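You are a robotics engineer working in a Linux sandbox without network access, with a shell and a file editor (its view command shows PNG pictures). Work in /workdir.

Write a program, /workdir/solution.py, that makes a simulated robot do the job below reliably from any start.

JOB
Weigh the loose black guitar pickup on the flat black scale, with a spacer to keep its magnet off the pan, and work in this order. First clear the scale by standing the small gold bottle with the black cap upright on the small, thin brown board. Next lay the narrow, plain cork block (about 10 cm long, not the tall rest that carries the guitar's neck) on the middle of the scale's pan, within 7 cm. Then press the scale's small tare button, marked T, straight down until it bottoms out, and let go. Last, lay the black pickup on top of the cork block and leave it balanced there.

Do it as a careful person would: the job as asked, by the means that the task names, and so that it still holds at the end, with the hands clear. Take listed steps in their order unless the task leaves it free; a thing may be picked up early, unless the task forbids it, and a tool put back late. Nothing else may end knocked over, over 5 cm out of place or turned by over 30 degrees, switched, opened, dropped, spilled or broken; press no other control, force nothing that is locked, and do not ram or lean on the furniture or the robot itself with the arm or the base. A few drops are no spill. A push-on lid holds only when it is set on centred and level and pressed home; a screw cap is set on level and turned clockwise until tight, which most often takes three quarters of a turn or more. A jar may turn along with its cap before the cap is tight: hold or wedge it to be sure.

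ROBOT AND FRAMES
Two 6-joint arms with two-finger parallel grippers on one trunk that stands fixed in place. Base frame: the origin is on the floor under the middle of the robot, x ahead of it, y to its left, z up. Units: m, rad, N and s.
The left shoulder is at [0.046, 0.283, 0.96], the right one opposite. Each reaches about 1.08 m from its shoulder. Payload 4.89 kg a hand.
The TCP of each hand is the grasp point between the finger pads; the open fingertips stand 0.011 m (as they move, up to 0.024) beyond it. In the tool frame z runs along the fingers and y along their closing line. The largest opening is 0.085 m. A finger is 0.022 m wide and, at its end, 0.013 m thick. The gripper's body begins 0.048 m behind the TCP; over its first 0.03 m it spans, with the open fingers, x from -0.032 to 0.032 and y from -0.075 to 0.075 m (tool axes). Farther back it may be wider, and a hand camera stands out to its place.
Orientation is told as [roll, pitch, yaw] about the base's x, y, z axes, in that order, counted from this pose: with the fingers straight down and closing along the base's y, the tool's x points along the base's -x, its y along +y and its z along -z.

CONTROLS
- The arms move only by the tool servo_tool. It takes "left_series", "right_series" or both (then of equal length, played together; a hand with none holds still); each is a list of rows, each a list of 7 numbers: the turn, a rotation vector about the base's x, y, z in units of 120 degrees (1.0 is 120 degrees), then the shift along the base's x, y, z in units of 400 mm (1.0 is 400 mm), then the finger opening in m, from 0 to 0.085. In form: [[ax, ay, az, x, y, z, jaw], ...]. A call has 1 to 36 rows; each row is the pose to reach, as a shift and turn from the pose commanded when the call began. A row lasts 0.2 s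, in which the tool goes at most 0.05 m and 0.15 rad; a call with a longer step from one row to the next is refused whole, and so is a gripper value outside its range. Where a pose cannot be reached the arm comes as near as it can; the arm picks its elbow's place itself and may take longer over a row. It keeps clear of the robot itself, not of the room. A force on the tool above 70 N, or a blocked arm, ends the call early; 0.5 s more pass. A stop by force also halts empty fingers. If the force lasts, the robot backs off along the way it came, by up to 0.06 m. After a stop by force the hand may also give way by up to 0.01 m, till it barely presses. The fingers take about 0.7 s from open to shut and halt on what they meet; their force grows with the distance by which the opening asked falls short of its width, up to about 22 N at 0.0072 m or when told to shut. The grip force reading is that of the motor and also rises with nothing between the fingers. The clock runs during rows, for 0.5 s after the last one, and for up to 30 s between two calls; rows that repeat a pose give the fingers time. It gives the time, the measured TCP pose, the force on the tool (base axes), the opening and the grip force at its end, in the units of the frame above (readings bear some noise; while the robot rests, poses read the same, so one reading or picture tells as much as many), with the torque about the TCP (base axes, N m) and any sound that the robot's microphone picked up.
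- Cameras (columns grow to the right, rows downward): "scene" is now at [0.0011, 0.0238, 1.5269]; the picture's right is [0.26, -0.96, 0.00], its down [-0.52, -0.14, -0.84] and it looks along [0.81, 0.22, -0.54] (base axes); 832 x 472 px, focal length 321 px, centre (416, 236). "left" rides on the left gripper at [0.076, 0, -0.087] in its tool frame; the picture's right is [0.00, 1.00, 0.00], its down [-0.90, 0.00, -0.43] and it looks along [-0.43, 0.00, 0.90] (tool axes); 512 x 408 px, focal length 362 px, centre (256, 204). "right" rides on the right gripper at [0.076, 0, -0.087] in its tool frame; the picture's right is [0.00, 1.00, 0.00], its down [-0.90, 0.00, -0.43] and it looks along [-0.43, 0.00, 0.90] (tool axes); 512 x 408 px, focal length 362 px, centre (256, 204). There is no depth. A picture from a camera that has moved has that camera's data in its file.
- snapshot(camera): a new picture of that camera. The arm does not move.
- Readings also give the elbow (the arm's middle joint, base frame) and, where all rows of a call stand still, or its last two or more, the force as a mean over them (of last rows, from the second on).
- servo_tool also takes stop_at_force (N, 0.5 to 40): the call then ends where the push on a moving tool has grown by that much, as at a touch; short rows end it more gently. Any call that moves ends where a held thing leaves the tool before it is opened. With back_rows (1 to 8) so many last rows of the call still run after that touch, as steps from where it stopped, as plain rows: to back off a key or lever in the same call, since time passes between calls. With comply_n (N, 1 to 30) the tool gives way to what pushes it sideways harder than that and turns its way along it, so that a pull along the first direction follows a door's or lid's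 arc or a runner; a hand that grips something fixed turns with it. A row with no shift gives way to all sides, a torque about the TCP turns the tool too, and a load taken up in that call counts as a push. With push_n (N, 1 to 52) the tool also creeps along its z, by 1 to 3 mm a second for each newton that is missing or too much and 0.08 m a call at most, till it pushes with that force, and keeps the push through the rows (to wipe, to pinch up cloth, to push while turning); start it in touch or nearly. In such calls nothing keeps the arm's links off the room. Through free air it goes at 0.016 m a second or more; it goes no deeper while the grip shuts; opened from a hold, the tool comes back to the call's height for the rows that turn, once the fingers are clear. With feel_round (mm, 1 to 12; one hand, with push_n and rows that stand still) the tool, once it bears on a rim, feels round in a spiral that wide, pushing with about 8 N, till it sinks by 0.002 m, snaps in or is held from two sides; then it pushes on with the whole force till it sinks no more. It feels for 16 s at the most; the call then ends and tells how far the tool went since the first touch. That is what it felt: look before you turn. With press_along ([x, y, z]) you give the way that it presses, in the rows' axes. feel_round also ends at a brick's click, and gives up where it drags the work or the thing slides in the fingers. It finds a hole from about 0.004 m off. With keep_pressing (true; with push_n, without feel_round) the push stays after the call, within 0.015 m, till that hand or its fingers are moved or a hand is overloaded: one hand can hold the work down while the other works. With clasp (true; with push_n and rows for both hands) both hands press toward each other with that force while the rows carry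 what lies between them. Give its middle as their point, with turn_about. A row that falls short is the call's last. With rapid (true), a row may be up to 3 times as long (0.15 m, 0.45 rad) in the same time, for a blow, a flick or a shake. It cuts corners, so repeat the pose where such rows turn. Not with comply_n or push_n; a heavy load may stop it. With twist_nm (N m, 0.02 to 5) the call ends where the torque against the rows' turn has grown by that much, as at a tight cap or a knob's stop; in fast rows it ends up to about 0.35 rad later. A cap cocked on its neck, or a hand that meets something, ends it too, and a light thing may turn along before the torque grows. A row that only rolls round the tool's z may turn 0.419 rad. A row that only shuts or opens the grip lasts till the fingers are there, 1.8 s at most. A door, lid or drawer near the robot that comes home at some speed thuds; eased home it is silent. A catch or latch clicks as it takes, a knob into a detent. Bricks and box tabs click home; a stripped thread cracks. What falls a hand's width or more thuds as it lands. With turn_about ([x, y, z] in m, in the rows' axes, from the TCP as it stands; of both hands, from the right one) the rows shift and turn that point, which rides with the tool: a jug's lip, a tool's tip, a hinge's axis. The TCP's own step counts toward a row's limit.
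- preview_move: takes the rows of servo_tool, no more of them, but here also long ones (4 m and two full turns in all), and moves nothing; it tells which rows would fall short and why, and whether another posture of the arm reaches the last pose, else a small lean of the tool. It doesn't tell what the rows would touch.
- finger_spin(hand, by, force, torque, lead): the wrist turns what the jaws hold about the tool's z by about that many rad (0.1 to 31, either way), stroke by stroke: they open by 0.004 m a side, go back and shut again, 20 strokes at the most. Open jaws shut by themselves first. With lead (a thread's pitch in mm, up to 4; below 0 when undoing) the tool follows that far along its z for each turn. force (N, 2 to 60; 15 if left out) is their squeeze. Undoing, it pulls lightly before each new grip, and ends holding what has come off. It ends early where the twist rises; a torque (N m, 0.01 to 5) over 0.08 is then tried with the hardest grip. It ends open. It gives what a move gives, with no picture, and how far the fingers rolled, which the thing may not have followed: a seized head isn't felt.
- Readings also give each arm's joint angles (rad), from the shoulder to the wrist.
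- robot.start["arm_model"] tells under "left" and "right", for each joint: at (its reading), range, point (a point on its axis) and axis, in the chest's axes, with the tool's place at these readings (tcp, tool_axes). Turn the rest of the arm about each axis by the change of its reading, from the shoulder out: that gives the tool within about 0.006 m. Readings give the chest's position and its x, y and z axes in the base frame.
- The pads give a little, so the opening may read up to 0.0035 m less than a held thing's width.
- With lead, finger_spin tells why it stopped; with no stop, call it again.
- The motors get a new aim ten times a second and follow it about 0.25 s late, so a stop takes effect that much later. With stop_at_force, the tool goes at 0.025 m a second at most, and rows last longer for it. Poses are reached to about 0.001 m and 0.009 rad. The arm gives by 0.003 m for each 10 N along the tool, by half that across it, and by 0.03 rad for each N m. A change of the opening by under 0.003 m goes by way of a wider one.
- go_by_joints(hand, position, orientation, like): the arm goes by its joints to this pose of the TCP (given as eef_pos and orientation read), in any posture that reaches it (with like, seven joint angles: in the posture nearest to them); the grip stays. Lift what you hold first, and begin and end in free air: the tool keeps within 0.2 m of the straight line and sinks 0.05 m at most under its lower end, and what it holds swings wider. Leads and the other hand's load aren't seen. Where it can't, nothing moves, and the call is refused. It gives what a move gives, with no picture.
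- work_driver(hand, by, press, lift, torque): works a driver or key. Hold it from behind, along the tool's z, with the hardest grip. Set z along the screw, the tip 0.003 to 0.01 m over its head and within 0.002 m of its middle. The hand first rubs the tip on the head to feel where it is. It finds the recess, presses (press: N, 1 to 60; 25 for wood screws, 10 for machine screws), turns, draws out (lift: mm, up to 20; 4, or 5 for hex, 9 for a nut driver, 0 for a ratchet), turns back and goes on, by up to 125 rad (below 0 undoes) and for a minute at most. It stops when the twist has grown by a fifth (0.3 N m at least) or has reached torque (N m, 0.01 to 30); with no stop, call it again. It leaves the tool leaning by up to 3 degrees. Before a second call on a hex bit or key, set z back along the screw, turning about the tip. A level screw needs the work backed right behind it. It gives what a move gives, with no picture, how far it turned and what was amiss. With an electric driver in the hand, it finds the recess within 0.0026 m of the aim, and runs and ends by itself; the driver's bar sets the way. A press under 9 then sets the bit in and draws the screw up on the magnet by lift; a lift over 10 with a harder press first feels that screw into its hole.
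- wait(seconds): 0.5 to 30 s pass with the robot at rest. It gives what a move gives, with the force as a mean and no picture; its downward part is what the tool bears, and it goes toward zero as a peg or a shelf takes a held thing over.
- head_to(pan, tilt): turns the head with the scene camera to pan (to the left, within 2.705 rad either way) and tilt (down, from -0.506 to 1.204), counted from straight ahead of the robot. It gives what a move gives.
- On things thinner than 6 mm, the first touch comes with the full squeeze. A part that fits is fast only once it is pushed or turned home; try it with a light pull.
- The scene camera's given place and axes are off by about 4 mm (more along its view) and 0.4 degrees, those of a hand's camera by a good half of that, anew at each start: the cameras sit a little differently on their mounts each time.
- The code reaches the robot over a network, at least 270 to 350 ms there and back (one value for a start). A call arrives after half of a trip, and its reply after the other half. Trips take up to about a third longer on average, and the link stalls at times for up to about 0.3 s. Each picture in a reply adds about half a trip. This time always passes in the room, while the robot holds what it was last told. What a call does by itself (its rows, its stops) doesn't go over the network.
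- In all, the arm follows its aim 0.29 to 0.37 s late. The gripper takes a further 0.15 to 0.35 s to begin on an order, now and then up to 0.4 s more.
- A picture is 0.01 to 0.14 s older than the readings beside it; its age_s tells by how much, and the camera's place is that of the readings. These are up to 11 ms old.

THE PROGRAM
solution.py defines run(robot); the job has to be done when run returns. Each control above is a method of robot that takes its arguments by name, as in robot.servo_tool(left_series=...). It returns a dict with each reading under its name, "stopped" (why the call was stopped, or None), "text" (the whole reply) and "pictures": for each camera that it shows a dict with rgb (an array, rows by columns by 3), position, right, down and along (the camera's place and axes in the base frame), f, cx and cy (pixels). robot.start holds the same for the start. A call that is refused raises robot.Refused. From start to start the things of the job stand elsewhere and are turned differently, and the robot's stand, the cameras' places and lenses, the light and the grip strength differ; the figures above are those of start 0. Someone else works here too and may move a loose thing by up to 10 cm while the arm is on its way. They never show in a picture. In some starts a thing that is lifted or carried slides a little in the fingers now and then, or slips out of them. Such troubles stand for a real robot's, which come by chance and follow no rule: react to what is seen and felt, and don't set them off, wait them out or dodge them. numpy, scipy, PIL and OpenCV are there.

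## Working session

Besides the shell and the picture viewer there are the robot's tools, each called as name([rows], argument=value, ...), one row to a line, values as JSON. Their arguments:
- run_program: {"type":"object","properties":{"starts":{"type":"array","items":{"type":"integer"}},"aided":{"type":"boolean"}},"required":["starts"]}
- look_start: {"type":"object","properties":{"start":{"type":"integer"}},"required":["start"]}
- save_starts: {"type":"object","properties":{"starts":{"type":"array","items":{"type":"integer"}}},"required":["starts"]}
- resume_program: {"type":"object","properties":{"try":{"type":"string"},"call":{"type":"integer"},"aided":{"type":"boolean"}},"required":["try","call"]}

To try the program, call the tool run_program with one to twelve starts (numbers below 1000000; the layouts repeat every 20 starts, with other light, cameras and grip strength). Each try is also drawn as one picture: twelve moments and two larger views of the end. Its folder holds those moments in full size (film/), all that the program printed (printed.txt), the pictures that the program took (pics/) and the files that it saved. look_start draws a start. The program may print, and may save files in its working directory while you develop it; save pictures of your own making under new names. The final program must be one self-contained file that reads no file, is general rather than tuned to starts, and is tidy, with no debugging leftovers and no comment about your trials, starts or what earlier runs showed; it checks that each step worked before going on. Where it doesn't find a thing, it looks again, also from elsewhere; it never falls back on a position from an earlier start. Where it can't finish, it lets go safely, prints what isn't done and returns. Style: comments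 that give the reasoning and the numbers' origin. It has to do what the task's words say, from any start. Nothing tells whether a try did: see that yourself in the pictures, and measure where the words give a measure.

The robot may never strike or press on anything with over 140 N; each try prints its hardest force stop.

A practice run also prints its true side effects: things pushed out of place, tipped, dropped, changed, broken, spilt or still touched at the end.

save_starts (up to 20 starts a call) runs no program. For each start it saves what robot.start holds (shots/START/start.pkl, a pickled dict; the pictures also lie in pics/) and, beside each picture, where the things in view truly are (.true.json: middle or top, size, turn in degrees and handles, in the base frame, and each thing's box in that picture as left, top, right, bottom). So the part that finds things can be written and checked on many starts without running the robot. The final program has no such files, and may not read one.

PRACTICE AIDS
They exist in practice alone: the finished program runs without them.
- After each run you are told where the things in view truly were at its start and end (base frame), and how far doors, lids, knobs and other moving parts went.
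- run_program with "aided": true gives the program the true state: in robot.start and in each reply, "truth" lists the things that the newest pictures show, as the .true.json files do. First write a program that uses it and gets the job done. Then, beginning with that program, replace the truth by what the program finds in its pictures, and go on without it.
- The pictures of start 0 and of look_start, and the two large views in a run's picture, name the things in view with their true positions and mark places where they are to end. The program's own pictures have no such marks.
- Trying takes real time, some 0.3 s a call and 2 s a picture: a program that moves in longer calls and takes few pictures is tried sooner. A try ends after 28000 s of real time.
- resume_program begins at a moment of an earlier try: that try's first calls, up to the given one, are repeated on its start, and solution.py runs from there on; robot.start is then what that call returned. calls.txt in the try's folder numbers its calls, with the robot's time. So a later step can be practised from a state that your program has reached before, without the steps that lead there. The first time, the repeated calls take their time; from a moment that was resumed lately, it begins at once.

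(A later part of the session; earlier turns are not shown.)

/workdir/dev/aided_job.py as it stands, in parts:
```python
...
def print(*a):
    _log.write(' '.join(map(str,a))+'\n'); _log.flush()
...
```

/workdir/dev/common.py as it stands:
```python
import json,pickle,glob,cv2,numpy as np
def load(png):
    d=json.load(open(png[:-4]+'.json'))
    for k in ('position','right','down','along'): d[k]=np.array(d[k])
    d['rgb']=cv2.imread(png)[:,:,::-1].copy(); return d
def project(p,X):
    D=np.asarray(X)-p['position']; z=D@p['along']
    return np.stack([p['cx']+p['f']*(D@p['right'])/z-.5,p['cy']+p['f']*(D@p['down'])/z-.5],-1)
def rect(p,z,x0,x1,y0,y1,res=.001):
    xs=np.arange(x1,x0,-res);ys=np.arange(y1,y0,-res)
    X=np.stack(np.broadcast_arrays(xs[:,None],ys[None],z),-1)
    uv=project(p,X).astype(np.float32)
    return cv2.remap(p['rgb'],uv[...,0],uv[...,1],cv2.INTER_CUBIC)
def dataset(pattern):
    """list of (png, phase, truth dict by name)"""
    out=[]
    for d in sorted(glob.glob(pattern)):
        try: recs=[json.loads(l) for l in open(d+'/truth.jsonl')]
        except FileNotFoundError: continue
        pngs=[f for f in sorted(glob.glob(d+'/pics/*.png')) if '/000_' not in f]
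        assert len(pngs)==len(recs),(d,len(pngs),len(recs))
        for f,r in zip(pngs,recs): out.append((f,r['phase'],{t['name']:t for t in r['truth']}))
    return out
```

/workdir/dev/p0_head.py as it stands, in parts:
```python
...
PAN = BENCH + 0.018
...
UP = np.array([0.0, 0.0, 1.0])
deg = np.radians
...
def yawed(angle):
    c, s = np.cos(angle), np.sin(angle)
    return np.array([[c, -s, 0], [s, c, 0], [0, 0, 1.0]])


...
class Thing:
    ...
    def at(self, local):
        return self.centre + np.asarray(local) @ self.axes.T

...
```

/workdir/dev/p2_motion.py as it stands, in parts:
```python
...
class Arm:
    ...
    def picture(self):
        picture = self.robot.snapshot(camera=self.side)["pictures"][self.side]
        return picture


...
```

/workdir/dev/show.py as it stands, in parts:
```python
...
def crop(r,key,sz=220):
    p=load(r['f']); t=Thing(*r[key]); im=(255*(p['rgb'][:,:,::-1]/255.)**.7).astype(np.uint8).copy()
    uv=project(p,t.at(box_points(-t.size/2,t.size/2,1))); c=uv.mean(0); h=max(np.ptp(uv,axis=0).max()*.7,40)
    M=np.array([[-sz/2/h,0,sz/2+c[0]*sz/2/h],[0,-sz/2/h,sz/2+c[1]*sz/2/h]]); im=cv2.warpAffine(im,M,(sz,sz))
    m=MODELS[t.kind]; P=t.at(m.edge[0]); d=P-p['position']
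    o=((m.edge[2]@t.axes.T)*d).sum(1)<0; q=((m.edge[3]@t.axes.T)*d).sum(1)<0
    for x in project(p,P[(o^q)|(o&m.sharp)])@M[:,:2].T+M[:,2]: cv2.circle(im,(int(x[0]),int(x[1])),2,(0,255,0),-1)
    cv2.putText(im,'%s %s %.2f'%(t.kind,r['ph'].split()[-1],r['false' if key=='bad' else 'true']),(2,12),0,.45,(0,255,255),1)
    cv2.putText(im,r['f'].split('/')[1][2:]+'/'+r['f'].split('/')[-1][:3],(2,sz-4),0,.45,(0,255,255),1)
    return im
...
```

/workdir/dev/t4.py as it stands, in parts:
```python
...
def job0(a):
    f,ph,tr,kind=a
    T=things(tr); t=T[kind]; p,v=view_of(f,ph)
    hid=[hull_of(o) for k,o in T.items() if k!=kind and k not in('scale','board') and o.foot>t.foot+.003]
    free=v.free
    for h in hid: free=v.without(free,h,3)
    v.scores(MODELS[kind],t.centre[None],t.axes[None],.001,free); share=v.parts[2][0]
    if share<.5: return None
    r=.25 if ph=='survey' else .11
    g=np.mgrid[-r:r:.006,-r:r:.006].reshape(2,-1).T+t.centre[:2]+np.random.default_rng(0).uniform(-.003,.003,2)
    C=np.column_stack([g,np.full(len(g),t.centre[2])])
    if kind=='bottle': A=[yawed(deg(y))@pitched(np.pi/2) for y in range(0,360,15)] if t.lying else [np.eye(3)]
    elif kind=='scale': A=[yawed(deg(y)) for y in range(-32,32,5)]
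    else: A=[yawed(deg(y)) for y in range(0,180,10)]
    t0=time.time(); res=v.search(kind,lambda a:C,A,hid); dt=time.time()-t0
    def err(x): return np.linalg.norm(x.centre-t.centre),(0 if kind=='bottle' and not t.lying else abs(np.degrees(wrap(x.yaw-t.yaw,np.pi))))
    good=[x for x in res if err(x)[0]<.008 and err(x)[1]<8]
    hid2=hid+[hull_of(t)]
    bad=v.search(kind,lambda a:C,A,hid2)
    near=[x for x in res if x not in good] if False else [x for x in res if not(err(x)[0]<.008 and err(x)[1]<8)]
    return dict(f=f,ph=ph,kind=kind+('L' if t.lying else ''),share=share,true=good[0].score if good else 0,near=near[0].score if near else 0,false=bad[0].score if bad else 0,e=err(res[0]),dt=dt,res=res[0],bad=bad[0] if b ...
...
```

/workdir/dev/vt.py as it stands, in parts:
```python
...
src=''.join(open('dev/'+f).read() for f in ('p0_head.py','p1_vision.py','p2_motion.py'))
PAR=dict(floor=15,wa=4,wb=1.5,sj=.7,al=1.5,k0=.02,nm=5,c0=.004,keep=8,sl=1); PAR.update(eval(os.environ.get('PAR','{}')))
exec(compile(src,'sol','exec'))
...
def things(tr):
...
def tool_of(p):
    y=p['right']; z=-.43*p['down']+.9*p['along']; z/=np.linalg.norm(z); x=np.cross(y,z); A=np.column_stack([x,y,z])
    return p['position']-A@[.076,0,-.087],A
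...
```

View /workdir/dev/m1.png

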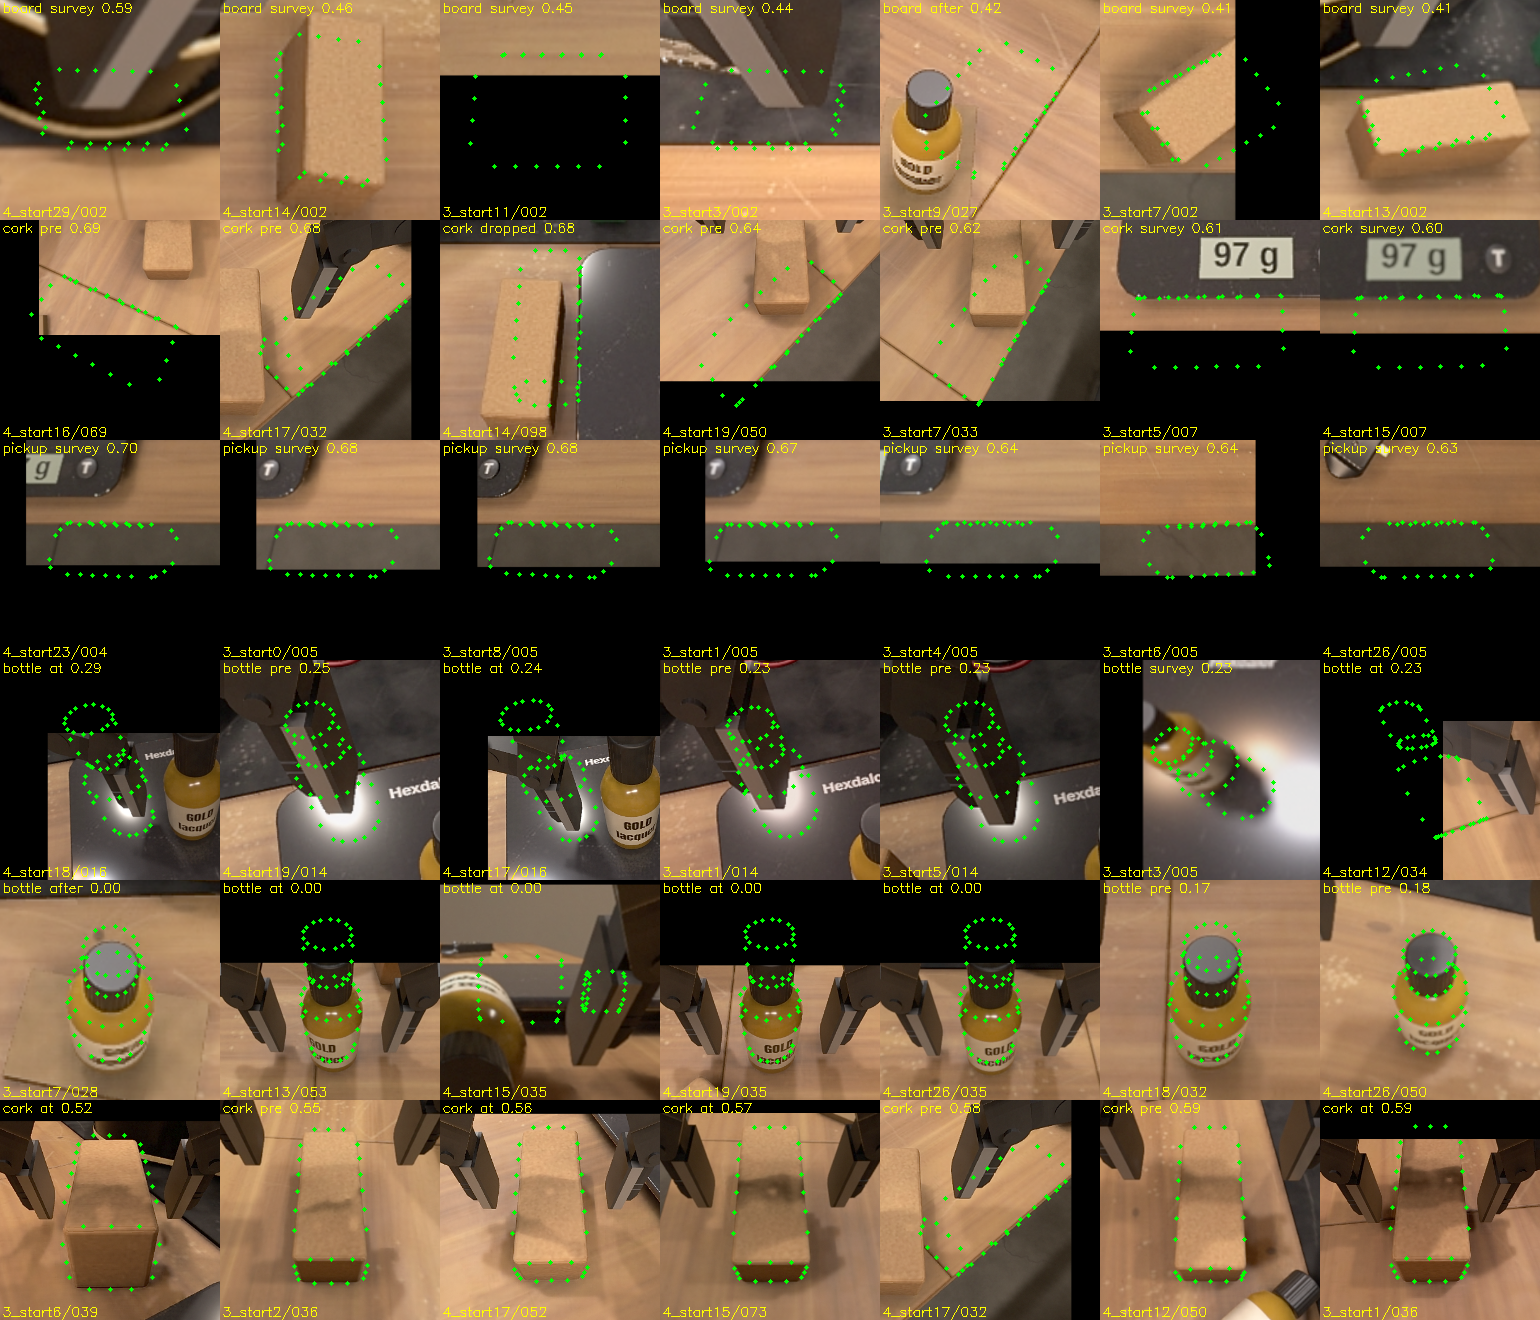

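```bash
cd /workdir && cat > dev/p1_vision.py <<'E'


# ---------------------------------------------------------------- seeing

BINS = 12
COLOURS = ("dark", "display", "gold", "label", "plain", "shade", "board", "not board")


class Model:
    def __init__(self, edges, patches, spacing):
        samples = []
        for group, start, end, one, other, drawn in edges:
            count = max(1, round(np.linalg.norm(end - start) / spacing))
            stride = (end - start) / count
            samples += [(start + stride * (0.1 * count + 0.8 * (k + 0.5)), stride, one, other, drawn, group)
                        for k in range(count)]
        *self.edge, self.drawn, groups = (np.array(column, np.float32) for column in zip(*samples))
        self.edge_groups = (groups[:, None] == np.unique(groups)).astype(np.float32)
        self.patch = [np.array([p[k] for p in patches], np.float32) for k in (1, 2)]
        self.colour = np.array([COLOURS.index(p[0]) for p in patches])
        self.patch_groups = (self.colour[:, None] == np.unique(self.colour)).astype(np.float32)


def block_edges(levels, shortest):
    hull = ConvexHull([p for x, y, z in levels for p in itertools.product((-x, x), (-y, y), (z,))])
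    for group, (i, j) in enumerate(itertools.combinations(range(len(hull.simplices)), 2)):
        ends = hull.points[np.intersect1d(hull.simplices[i], hull.simplices[j])]
        one, other = hull.equations[[i, j], :3]
        if len(ends) == 2 and one @ other < 0.99 and np.linalg.norm(ends[1] - ends[0]) > shortest:
            yield group, *ends, one, other, one @ other < 0.5


SPOKES = [yawed(a)[:, 0] for a in deg(np.arange(0, 390, 30))]


def round_edges(walls, rings):
    for a, b in zip(SPOKES, SPOKES[1:]):
        for group, (radius, low, high) in enumerate(walls):
            yield group, radius * a + low * UP, radius * a + high * UP, yawed(deg(-15)) @ a, yawed(deg(15)) @ a, False
        for group, (radius, z, end) in enumerate(rings, len(walls)):
            out = yawed(deg(15)) @ a
            yield group, radius * a + z * UP, radius * b + z * UP, out, end * UP if end else out, True


def flat(colour, xs, ys, zs, normal=UP):
    return [(colour, point, normal) for point in itertools.product(xs, ys, zs)]


def band(colour, radius, z, slope=0.0):
    return [(colour, radius * a + z * UP, a * np.cos(slope) + UP * np.sin(slope)) for a in SPOKES[1:]]


MODELS = {
    "scale": Model(block_edges([(0.109, 0.084, 0.009), (0.110, 0.085, -0.006)], 0.03),
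                   flat("dark", (-0.095, -0.03, 0.03, 0.095), (-0.072, 0.072), (0.009,))
                   + flat("display", (-0.095, -0.077), (-0.027, 0.027), (0.009,))
                   + flat("dark", (-0.086,), (-0.038, 0.038), (0.009,)), 0.025),
    "board": Model(block_edges([(0.040, 0.025, 0.003), (0.040, 0.025, -0.003)], 0.03),
                   flat("board", (-0.033, 0, 0.033), (-0.018, 0, 0.018), (0.003,))
                   + flat("not board", (-0.049, 0.049), (-0.016, 0, 0.016), (-0.003,))
                   + flat("not board", (-0.028, 0, 0.028), (-0.034, 0.034), (-0.003,)), 0.014),
    "cork": Model(block_edges([(0.0445, 0.0178, 0.0185), (0.0445, 0.0178, -0.0185)], 0.03),
                  flat("plain", (-0.034, -0.012, 0.012, 0.034), (-0.008, 0.008), (0.019,))
                  + [p for s in (-1, 1) for p in flat("shade", (0.045 * s,), (-0.009, 0.009), (0,), (s, 0, 0))
                     + flat("shade", (-0.03, 0, 0.03), (0.018 * s,), (0,), (0, s, 0))], 0.014),
    "pickup": Model(block_edges([(0.0395, 0.0185, 0.009), (0.042, 0.020, -0.009), (0.0565, 0.005, -0.009)], 0.015),
                    flat("dark", (-0.033, -0.011, 0.011, 0.033), (-0.013, 0.013), (0.009,))
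                    + flat("dark", (-0.049, 0.049), (0,), (-0.005,)), 0.014),
    "bottle": Model(round_edges([(0.016, -0.034, 0.005), (0.0095, 0.022, 0.035)],
                                [(0.015, -0.036, -1), (0.016, 0.003, 0), (0.0095, 0.017, 0), (0.009, 0.036, 1)]),
                    band("gold", 0.0152, 0.008, 0.4) + band("gold", 0.0125, 0.013, 0.8) + band("label", 0.016, -0.001)
                    + band("label", 0.016, -0.024) + band("dark", 0.0095, 0.028)
                    + flat("dark", (-0.004, 0.004), (-0.004, 0.004), (0.036,)), 0.018),
}


def blurred(image, sigma):
    return cv2.GaussianBlur(image, (0, 0), sigma)


def step_up(value, low, high):
    return np.clip((value - low) / (high - low), 0, 1)


def tones(rgb, floor):
    red, green, blue = cv2.split(np.log(rgb + floor))
    return (red + green + blue) / 3, red - green, green - blue


def edge_maps(rgb):
    slopes = [(cv2.Sobel(c, -1, 1, 0) * w / 8, cv2.Sobel(c, -1, 0, 1) * w / 8) for c, w in zip(tones(rgb, PAR['floor']), (1, PAR['wa'], PAR['wb']))]
    xx, xy, yy = (blurred(sum(s[i] * s[j] for s in slopes), PAR['sj']) for i, j in ((0, 0), (0, 1), (1, 1)))
    turns = np.arange(BINS, dtype=np.float32) * np.pi / BINS
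    along = np.sqrt(np.abs([xx * c * c + 2 * xy * c * s + yy * s * s for c, s in zip(np.cos(turns), np.sin(turns))]))
    strength = np.maximum(np.roll(along, BINS // 2, axis=0) - PAR['al'] * along, 0)
    return strength / (PAR['k0'] + cv2.dilate(strength.max(axis=0), np.ones((PAR['nm'], PAR['nm']))))


def colour_maps(rgb, per_metre):
    light, red, yellow = tones(rgb, 6)
    wood = (red > 0.2) & (yellow > 0.2) & (light > 3.6)
    light, red, yellow = (c - (np.median(c[wood]) if wood.mean() > 0.1 else usual)
                          for c, usual in ((light, 4.76), (red, 0.37), (yellow, 0.44)))
    woody = step_up(red, -0.2, -0.12) * step_up(yellow, -0.25, -0.15)
    bare = woody * step_up(yellow, 0.35, 0.2)
    sums = [blurred(cv2.resize(c, (64, 51), interpolation=cv2.INTER_AREA), 0.06 * per_metre * 64 / red.shape[1])
            for c in (bare * red, bare)]
    board = bare * step_up(cv2.resize(sums[0] / (sums[1] + 1e-3), red.shape[::-1]) - red, 0.0, 0.04)
    grey = step_up(red, -0.08, -0.16) * step_up(yellow, -0.1, -0.22)
    maps = {"dark": grey * (1 - 0.3 * step_up(light, -0.3, 0.1)),
            "display": grey * step_up(light, -0.5, -0.1),
            "gold": step_up(yellow, 0.15, 0.4),
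            "label": step_up(red, 0.0, -0.06) * step_up(yellow, 0.15, 0.0) * step_up(light, -1.5, -0.9),
            "plain": bare, "shade": woody * step_up(light, 0.0, -0.3), "board": board, "not board": 1 - board}
    return np.array([maps[name] for name in COLOURS], np.float32)


def agreement(evidence, weight, seen, groups):
    total = weight @ groups
    means = ((evidence * seen + PAR['unseen'] * (1 - seen)) * weight) @ groups / (total + 1e-9)
    total = total ** PAR['gp']
    return np.exp((total * np.log(means + PAR['eps'])).sum(axis=1) / (total.sum(axis=1) + 1e-9)) - PAR['eps']


class View:
    def __init__(self, picture, hidden=()):
        self.position = np.array(picture["position"])
        self.axes = np.column_stack([picture[k] for k in ("right", "down", "along")])
        distance = (self.position[2] - PAN - 0.02) / max(0.5, -self.axes[2, 2])
        zoom = min(1.0, distance / picture["f"] / 0.0006)
        rgb = cv2.resize(np.asarray(picture["rgb"], np.float32), None, fx=zoom, fy=zoom, interpolation=cv2.INTER_AREA)
        self.f, self.middle = picture["f"] * zoom, np.array([picture["cx"], picture["cy"]]) * zoom - 0.5
        self.free = np.zeros(rgb.shape[:2], np.uint8)
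        self.free[3:-3, 3:-3] = 1
        for points in hidden:
            self.free = self.without(self.free, points, 6 * zoom)
        edges, colours = edge_maps(blurred(rgb, 0.7)), colour_maps(blurred(rgb, 1.0), self.f / distance)
        self.levels = []
        for slack in (PAR['c0'], PAR['c1']):
            radius = slack * self.f / distance
            disc = cv2.getStructuringElement(cv2.MORPH_ELLIPSE, (2 * round(radius) + 1,) * 2)
            self.levels.append([np.array([blurred(cv2.dilate(m, disc), 0.3 + radius / 2) for m in edges]),
                                np.array([blurred(m, 0.3 + radius / 2) for m in colours])])

    def pixels(self, points):
        local = (np.asarray(points) - self.position) @ self.axes
        return self.middle + self.f * local[..., :2] / np.maximum(local[..., 2:], 0.01)

    def without(self, free, points, margin):
        outline = cv2.convexHull(np.round(self.pixels(points)).astype(np.int32))
        free = cv2.fillConvexPoly(free.copy(), outline, 0)
        return cv2.polylines(free, [outline], True, 0, int(2 * margin + 1))

    def scores(self, model, centres, axes, fine, free):
        edges, colours = self.levels[fine]
        turn = (self.axes.T @ axes).astype(np.float32)
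        shift = ((centres - self.position) @ self.axes).astype(np.float32).T[..., None]
        distance = np.linalg.norm(shift, axis=0)

        def turned(vectors):
            return np.moveaxis(turn @ vectors.T, -2, 0)

        def placed(points):
            x, y, z = place = turned(points) + shift
            scale = np.float32(self.f) / np.maximum(z, np.float32(0.01))
            column = np.clip(x * scale + np.float32(self.middle[0] + 0.5), 0, free.shape[1] - 1).astype(np.int32)
            row = np.clip(y * scale + np.float32(self.middle[1] + 0.5), 0, free.shape[0] - 1).astype(np.int32)
            return place, row * free.shape[1] + column

        def facing(normals, place):
            x, y, z = turned(normals)
            return (x * place[0] + y * place[1] + z * place[2]) / -distance

        place, pixel = placed(model.edge[0])
        dx, dy, dz = turned(model.edge[1])
        right, down = dx - place[0] * dz / place[2], dy - place[1] * dz / place[2]
        direction = (np.arctan2(down, right) * np.float32(BINS / np.pi) + np.float32(BINS + 0.5)).astype(np.int32) % BINS
        one, other = facing(model.edge[2], place), facing(model.edge[3], place)
        shown = (one * other < 0) + model.drawn * step_up(np.minimum(one, other), 0.05, 0.35)
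        weight, seen = np.sqrt(right * right + down * down) * shown, free.take(pixel).astype(np.float32)
        shape = agreement(edges.take(direction * free.size + pixel), weight, seen, model.edge_groups)
        share = (weight * seen).sum(axis=1) / weight.sum(axis=1)

        place, pixel = placed(model.patch[0])
        weight, seen = step_up(facing(model.patch[1], place), 0.1, 0.4), free.take(pixel).astype(np.float32)
        colour = agreement(colours.take(model.colour * free.size + pixel), weight, seen, model.patch_groups)
        self.parts = shape, colour, share
        return shape * colour

    def search(self, kind, places, attitudes, hidden=()):
        """places(axes) -> centres"""
        model, free = MODELS[kind], self.free
        for points in hidden:
            free = self.without(free, points, 2)
        guesses = []
        for axes in attitudes:
            centres = places(axes)
            pixels = self.pixels(centres)
            centres = centres[((pixels > 0) & (pixels < free.shape[::-1])).all(axis=1)]
            scores = self.scores(model, centres, axes[None], False, free)
            guesses += [Thing(kind, centres[i], axes, scores[i]) for i in np.argsort(-scores)[:5]]
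        guesses.sort(key=lambda g: -g.score)
        kept = []
        for guess in guesses:
            if all(np.linalg.norm(guess.centre - k.centre) + 0.04 * np.linalg.norm(guess.axes - k.axes) > 0.015 for k in kept):
                kept.append(guess)
                if len(kept)==PAR['keep']: break
        return sorted((self.refine(g, LEVEL_MOVES, free) for g in kept), key=lambda g: -g.score)

    def refine(self, thing, moves, free):
        steps = np.array(list(itertools.product((0, -1, 1), repeat=len(moves)))) @ moves
        centre, axes = thing.centre, thing.axes
        lever = thing.size.max() / 2
        for size, fine in ((0.0025, False), (0.0015, True), (0.0006, True)):
            turns = Rotation.from_rotvec(steps[:, 3:] * size / lever).as_matrix()
            for _ in range(4):
                scores = self.scores(MODELS[thing.kind], centre + size * steps[:, :3], turns @ axes, fine, free)
                best = scores.argmax()
                centre, axes = centre + size * steps[best, :3], turns[best] @ axes
                if best == 0:
                    break
        return Thing(thing.kind, centre, axes, scores[best])


LEVEL_MOVES = np.eye(6)[[0, 1, 5]]
E
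sed -i "s/c0=.004,keep=8,sl=1/c0=.0035,c1=.001,keep=6,unseen=.2,gp=.5,eps=.05/" dev/vt.py
sed -i "s/t.axes\[None\],.001,free)/t.axes[None],True,free)/; s/r=.25 if ph=='survey' else .11/r=.2 if ph=='survey' else .1/" dev/t4.py
sed -i "s/(o&m.sharp)/(o\&q\&(m.drawn>0))/" dev/show.py
time python3 dev/t4.py scale,board,cork,pickup,bottle 3; python3 dev/show.py board:bad cork:bad pickup:bad bottle:bad bottle:res cork:res board:res
```

```text
board    bottle after    n  4 miss  1 true min 0.23 p10 0.24 med 0.28 | false max 0.30 med 0.20 | margin min -0.02 | err mm med 2.5 max 88.2 deg 8.7 | 0.13s
board    bottle dropped  n  4 miss  0 true min 0.61 p10 0.61 med 0.62 | false max 0.25 med 0.22 | margin min 0.36 | err mm med 3.2 max 5.2 deg 2.2 | 0.12s
board    bottle over     n 16 miss  1 true min 0.00 p10 0.25 med 0.29 | false max 0.29 med 0.16 | margin min -0.38 | err mm med 1.7 max 21.4 deg 83.9 | 0.12s
board    survey          n  5 miss  0 true min 0.57 p10 0.58 med 0.62 | false max 0.32 med 0.25 | margin min 0.25 | err mm med 1.7 max 5.5 deg 3.8 | 0.36s
bottle   bottle after    n 12 miss  0 true min 0.42 p10 0.43 med 0.48 | false max 0.07 med 0.05 | margin min 0.42 | err mm med 2.4 max 5.1 deg 0.0 | 0.02s
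bottle   bottle at       n  9 miss  0 true min 0.26 p10 0.32 med 0.37 | false max 0.09 med 0.07 | margin min 0.26 | err mm med 2.8 max 5.8 deg 0.0 | 0.01s
bottle   bottle dropped  n  2 miss  0 true min 0.51 p10 0.52 med 0.53 | false max 0.07 med 0.06 | margin min 0.51 | err mm med 3.1 max 3.7 deg 0.0 | 0.02s
bottle   bottle hover    n 18 miss  0 true min 0.45 p10 0.49 med 0.57 | false max 0.08 med 0.06 | margin min 0.45 | err mm med 2.2 max 4.2 deg 0.0 | 0.02s
bottle   bottle pre      n  8 miss  0 true min 0.50 p10 0.52 med 0.60 | false max 0.10 med 0.08 | margin min 0.50 | err mm med 3.7 max 4.9 deg 0.0 | 0.02s
bottle   survey          n 16 miss  0 true min 0.18 p10 0.21 med 0.43 | false max 0.10 med 0.08 | margin min 0.18 | err mm med 3.4 max 6.3 deg 0.0 | 0.04s
bottleL  bottle dropped  n  4 miss  0 true min 0.59 p10 0.60 med 0.63 | false max 0.10 med 0.09 | margin min 0.38 | err mm med 0.9 max 1.9 deg 2.0 | 0.29s
bottleL  bottle hover    n  1 miss  0 true min 0.70 p10 0.70 med 0.70 | false max 0.08 med 0.08 | margin min 0.53 | err mm med 5.3 max 5.3 deg 1.0 | 0.33s
bottleL  bottle pre      n  2 miss  0 true min 0.55 p10 0.56 med 0.64 | false max 0.29 med 0.19 | margin min 0.22 | err mm med 3.1 max 4.5 deg 0.7 | 0.19s
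cork     cork after      n  6 miss  0 true min 0.75 p10 0.77 med 0.86 | false max 0.21 med 0.19 | margin min 0.33 | err mm med 3.4 max 4.9 deg 2.2 | 0.15s
cork     cork at         n 19 miss  0 true min 0.52 p10 0.54 med 0.73 | false max 0.30 med 0.25 | margin min 0.05 | err mm med 2.6 max 5.4 deg 1.5 | 0.12s
cork     cork dropped    n  6 miss  0 true min 0.71 p10 0.74 med 0.78 | false max 0.25 med 0.18 | margin min 0.39 | err mm med 2.7 max 5.3 deg 1.3 | 0.15s
cork     cork hover      n  9 miss  0 true min 0.30 p10 0.57 med 0.74 | false max 0.51 med 0.23 | margin min 0.13 | err mm med 2.6 max 5.6 deg 1.3 | 0.15s
cork     cork pre        n 10 miss  0 true min 0.69 p10 0.72 med 0.77 | false max 0.40 med 0.31 | margin min 0.30 | err mm med 2.7 max 5.2 deg 1.4 | 0.13s
cork     survey          n 16 miss  0 true min 0.26 p10 0.28 med 0.68 | false max 0.38 med 0.26 | margin min 0.04 | err mm med 3.8 max 5.6 deg 3.9 | 0.32s
cork     tare after      n 13 miss  0 true min 0.35 p10 0.47 med 0.83 | false max 0.25 med 0.23 | margin min 0.07 | err mm med 2.9 max 4.7 deg 2.7 | 0.16s
cork     tare before     n  3 miss  0 true min 0.81 p10 0.82 med 0.85 | false max 0.25 med 0.23 | margin min 0.61 | err mm med 2.4 max 4.0 deg 0.8 | 0.17s
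pickup   pickup after    n  4 miss  0 true min 0.53 p10 0.54 med 0.55 | false max 0.31 med 0.29 | margin min 0.23 | err mm med 3.2 max 4.6 deg 1.0 | 0.12s
pickup   pickup at       n 18 miss  0 true min 0.66 p10 0.70 med 0.81 | false max 0.26 med 0.10 | margin min 0.30 | err mm med 1.8 max 6.2 deg 1.5 | 0.13s
pickup   pickup dropped  n  7 miss  0 true min 0.54 p10 0.57 med 0.64 | false max 0.37 med 0.25 | margin min 0.16 | err mm med 2.2 max 6.8 deg 1.9 | 0.17s
pickup   pickup hover    n  8 miss  0 true min 0.76 p10 0.80 med 0.85 | false max 0.41 med 0.31 | margin min 0.45 | err mm med 1.8 max 2.9 deg 1.5 | 0.14s
pickup   pickup pre      n 11 miss  0 true min 0.72 p10 0.77 med 0.79 | false max 0.23 med 0.16 | margin min 0.30 | err mm med 2.5 max 4.2 deg 2.1 | 0.14s
pickup   survey          n  7 miss  0 true min 0.64 p10 0.65 med 0.67 | false max 0.38 med 0.30 | margin min 0.35 | err mm med 2.9 max 3.8 deg 2.6 | 0.31s
scale    bottle dropped  n  2 miss  1 true min 0.00 p10 0.01 med 0.07 | false max 0.05 med 0.05 | margin min -0.09 | err mm med 45.6 max 90.3 deg 3.3 | 0.08s
scale    cork after      n  3 miss  0 true min 0.51 p10 0.52 med 0.57 | false max 0.08 med 0.08 | margin min 0.09 | err mm med 2.2 max 4.2 deg 0.7 | 0.15s
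scale    cork dropped    n  6 miss  0 true min 0.30 p10 0.46 med 0.66 | false max 0.13 med 0.09 | margin min 0.05 | err mm med 2.9 max 4.7 deg 0.6 | 0.13s
scale    pickup after    n  2 miss  0 true min 0.44 p10 0.44 med 0.44 | false max 0.08 med 0.08 | margin min 0.14 | err mm med 4.5 max 6.9 deg 1.0 | 0.15s
scale    pickup dropped  n  4 miss  1 true min 0.00 p10 0.14 med 0.47 | false max 0.10 med 0.09 | margin min -0.09 | err mm med 4.7 max 147.7 deg 7.0 | 0.11s
scale    survey          n 11 miss  2 true min 0.00 p10 0.15 med 0.59 | false max 0.11 med 0.09 | margin min -0.14 | err mm med 2.2 max 10.5 deg 0.6 | 0.26s
scale    tare after      n  7 miss  0 true min 0.50 p10 0.53 med 0.59 | false max 0.07 med 0.07 | margin min 0.33 | err mm med 2.9 max 4.7 deg 1.5 | 0.14s
scale    tare before     n 14 miss  0 true min 0.41 p10 0.43 med 0.53 | false max 0.08 med 0.07 | margin min 0.19 | err mm med 2.1 max 4.9 deg 1.9 | 0.14s
real	1m6.398s
user	2m3.521s
sys	0m5.108s
```

View /workdir/dev/m1.png

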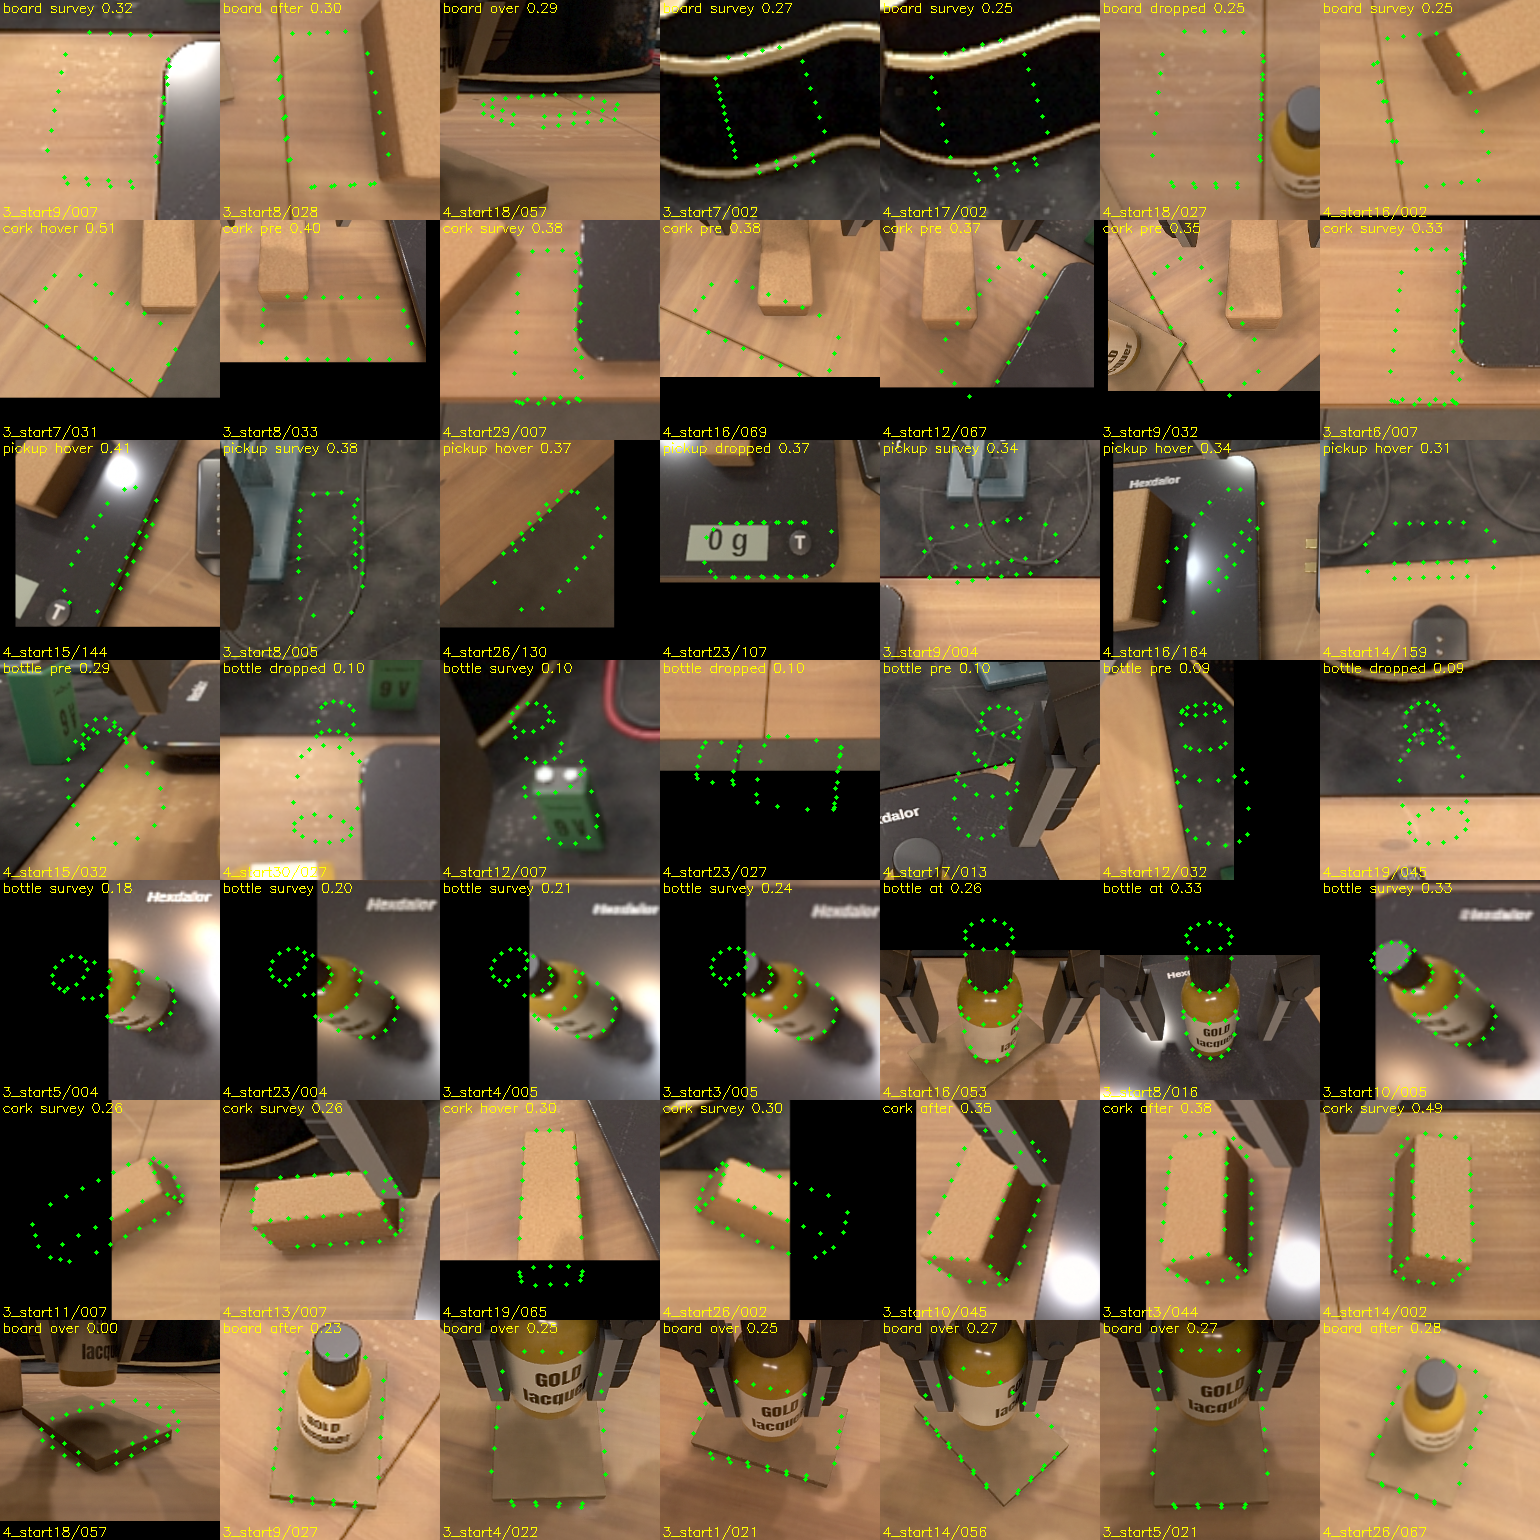

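```bash
cd /workdir && cat > dev/t5.py <<'E'
from vt import *
D=dataset('runs/003_*')+dataset('runs/004_*')
last=None
for f,ph,tr in D:
    k,_,s=ph.partition(' ')
    if s not in('at','over'): continue
    T=things(tr)
    if k not in T: continue
    p=json.load(open(f[:-4]+'.json')); p={a:np.array(b) for a,b in p.items()}; c,A=tool_of(p); t=T[k]
    rel=(t.centre-c)@A
    if s=='at': last=(rel,A.T@t.axes,t.raw['tilt']); continue
    d=(rel-last[0])*1000
    if abs(d[2])<15 and abs(d[1])<8 and (np.abs(d[[0,2]]).max()>2.2 or abs(t.raw['tilt']-last[2])>2): print(f[5:],k,np.round(d),t.raw['tilt'],last[2])
E
python3 dev/t5.py; sed -n 14,24p runs/004_start18/log.txt | cut -c1-160; sed -n 24,40p runs/004_start26/log.txt | cut -c1-160; grep -il "moved\|someone" runs/00[34]*/printed.txt | head; tail -5 runs/004_start26/printed.txt | cut -c1-600
```

```text
003_start0/pics/070_right.png pickup [0. 1. 2.] 5 0
003_start4/pics/042_left.png cork [ 0. -1.  5.] 1 0
003_start5/pics/021_left.png bottle [1. 2. 2.] 1 0
003_start5/pics/040_left.png cork [-0.  2.  3.] 0 0
003_start6/pics/043_right.png cork [ 2. -0.  3.] 3 0
003_start7/pics/021_left.png bottle [0. 1. 3.] 0 0
004_start18/pics/057_left.png bottle [-0. -1. -1.] 1 91
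004_start26/pics/112_right.png cork [-0. -1.  3.] 0 0
004_start26/pics/169_right.png pickup [-1.  0.  1.] 4 0
   bottle over left 43.0 2 [0.6646, 0.187, 1.08] [-0.002, 0.0, 0.005] F [0.2, -0.2, 0.1] w 0.0852  
bottle plan left [0.689 0.18  0.893 0.    0.   ] [0.668 0.292 0.899 0.    0.   ] 0.062
   to bottle left 48.2 3 [0.6913, 0.1819, 1.0358] [0.0, 0.0, -0.005] F [0.7, 0.0, -0.5] w 0.0852  
   bottle hover left 50.5 3 [0.688, 0.1794, 0.9721] [0.0, 0.0, 0.003] F [0.2, -0.4, 0.1] w 0.0618  
   bottle pre left 55.5 9 [0.6889, 0.1782, 0.8921] [0.0, 0.0, 0.003] F [0.5, 0.4, 0.6] w 0.0618  
   bottle at left 58.0 2 [0.6889, 0.1783, 0.8923] [-0.002, 0.0, 0.003] F [0.6, 0.6, 1.1] w 0.0313  
FORCED DROP bottle 6
      truth bottle [0.71  0.257 0.875] -139.0 91
      truth board [0.67  0.322 0.863] 18.0 0
DROPPED bottle
   bottle over left 67.4 4 [0.6694, 0.2925, 1.0755] [-0.002, 0.002, -0.005] F [0.8, 0.1, 0.0] w 0.0  
   bottle over left 67.6 2 [0.7863, 0.3598, 1.0804] [0.005, 0.0, -0.002] F [-0.7, -0.3, 0.7] w 0.0849  
bottle plan left [0.806 0.351 0.893 0.262 0.   ] [0.816 0.501 0.899 0.262 0.   ] 0.062
   to bottle left 72.2 4 [0.806, 0.3514, 1.0332] [-0.002, 0.004, 0.265] F [0.2, -0.1, -0.2] w 0.0852  
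   bottle hover left 74.2 3 [0.8061, 0.3502, 0.9716] [0.002, -0.003, 0.263] F [0.5, 0.4, -0.1] w 0.062  
   bottle pre left 79.1 9 [0.8064, 0.3505, 0.8932] [0.002, -0.003, 0.263] F [0.0, 0.3, -0.5] w 0.062  
   bottle at left 81.6 2 [0.8064, 0.3505, 0.8933] [0.002, -0.003, 0.263] F [0.6, 0.4, 0.4] w 0.0315  
   bottle carry left 85.0 12 [0.8157, 0.502, 0.9192] [0.0, 0.005, 0.258] F [0.2, -0.4, 0.4] w 0.0303  
      truth bottle [0.814 0.502 0.902] -57.0 0
      truth board [0.821 0.539 0.863] 164.0 0
   bottle over left 87.3 4 [0.8213, 0.5381, 0.9192] [-0.005, -0.002, 0.267] F [-0.1, -1.1, 1.4] w 0.0303  
      truth bottle [0.82  0.538 0.902] -57.0 0
   bottle over left 89.1 6 [0.8212, 0.5385, 0.9192] [-0.003, -0.002, 0.267] F [0.1, 0.0, 1.0] w 0.0303 stopped in row 2 (left hand): the force on the tool chang
   bottle release left 90.7 2 [0.8211, 0.5383, 0.9189] [0.003, -0.004, 0.26] F [-0.2, 0.6, 0.0] w 0.0378  
   bottle release left 92.5 2 [0.8211, 0.5383, 0.9189] [0.003, -0.004, 0.26] F [-0.1, 0.1, -0.6] w 0.0561  
   bottle release left 94.5 5 [0.8212, 0.5383, 0.9789] [0.003, -0.004, 0.26] F [-0.5, 0.7, 0.0] w 0.0561  
   bottle release left 96.3 4 [0.8, 0.5389, 1.0602] [-0.002, 0.003, 0.332] F [0.1, -0.1, -0.4] w 0.0849  
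bottle placed [-0.001 -0.001  0.   ]
```

```bash
cd /workdir && cat > dev/t6.py <<'E'
from vt import *
D=dataset('runs/003_*')+dataset('runs/004_*')
rows=[];ims=[]
sel=[d for d in D if d[1] in('tare before','tare after')]
for f,ph,tr in sel:
    p=load(f); t=things(tr)['scale']
    xs=np.arange(-.066,-.106,-.0005); ys=np.arange(.04,-.04,-.0005)
    uv=project(p,t.at(np.stack(np.broadcast_arrays(xs[:,None],ys[None],.009),-1))).astype(np.float32)
    im=cv2.remap(p['rgb'],uv[...,0],uv[...,1],cv2.INTER_LINEAR); ims.append(im[:,:,::-1])
a=np.vstack([np.hstack(ims[i:i+8]) for i in range(0,len(ims)-7,8)])
sel=[d for d in D if d[1]=='pickup dropped' and (things(d[2])['pickup'].raw['tilt']>3 or things(d[2])['pickup'].centre[2]>.875)]
ims=[]
for f,ph,tr in sel[:10]:
    p=load(f); t=things(tr)['pickup']; u,v=project(p,t.centre)
    im=cv2.getRectSubPix(p['rgb'],(200,200),(float(u),float(v)))[::-1,::-1,::-1]; im=cv2.resize((255*(im/255.)**.7).astype(np.uint8),(256,256))
    cv2.putText(im,'%s %s %.3f'%(f[14:16],t.raw['tilt'],t.centre[2]),(2,12),0,.5,(0,255,0),1); ims.append(im)
ims+=[ims[0]*0]*(10-len(ims))
cv2.imwrite('dev/m1.png',np.vstack([a,np.hstack(ims[:5]),np.hstack(ims[5:])]))
E
python3 dev/t6.py
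```

```text
(no output)
```

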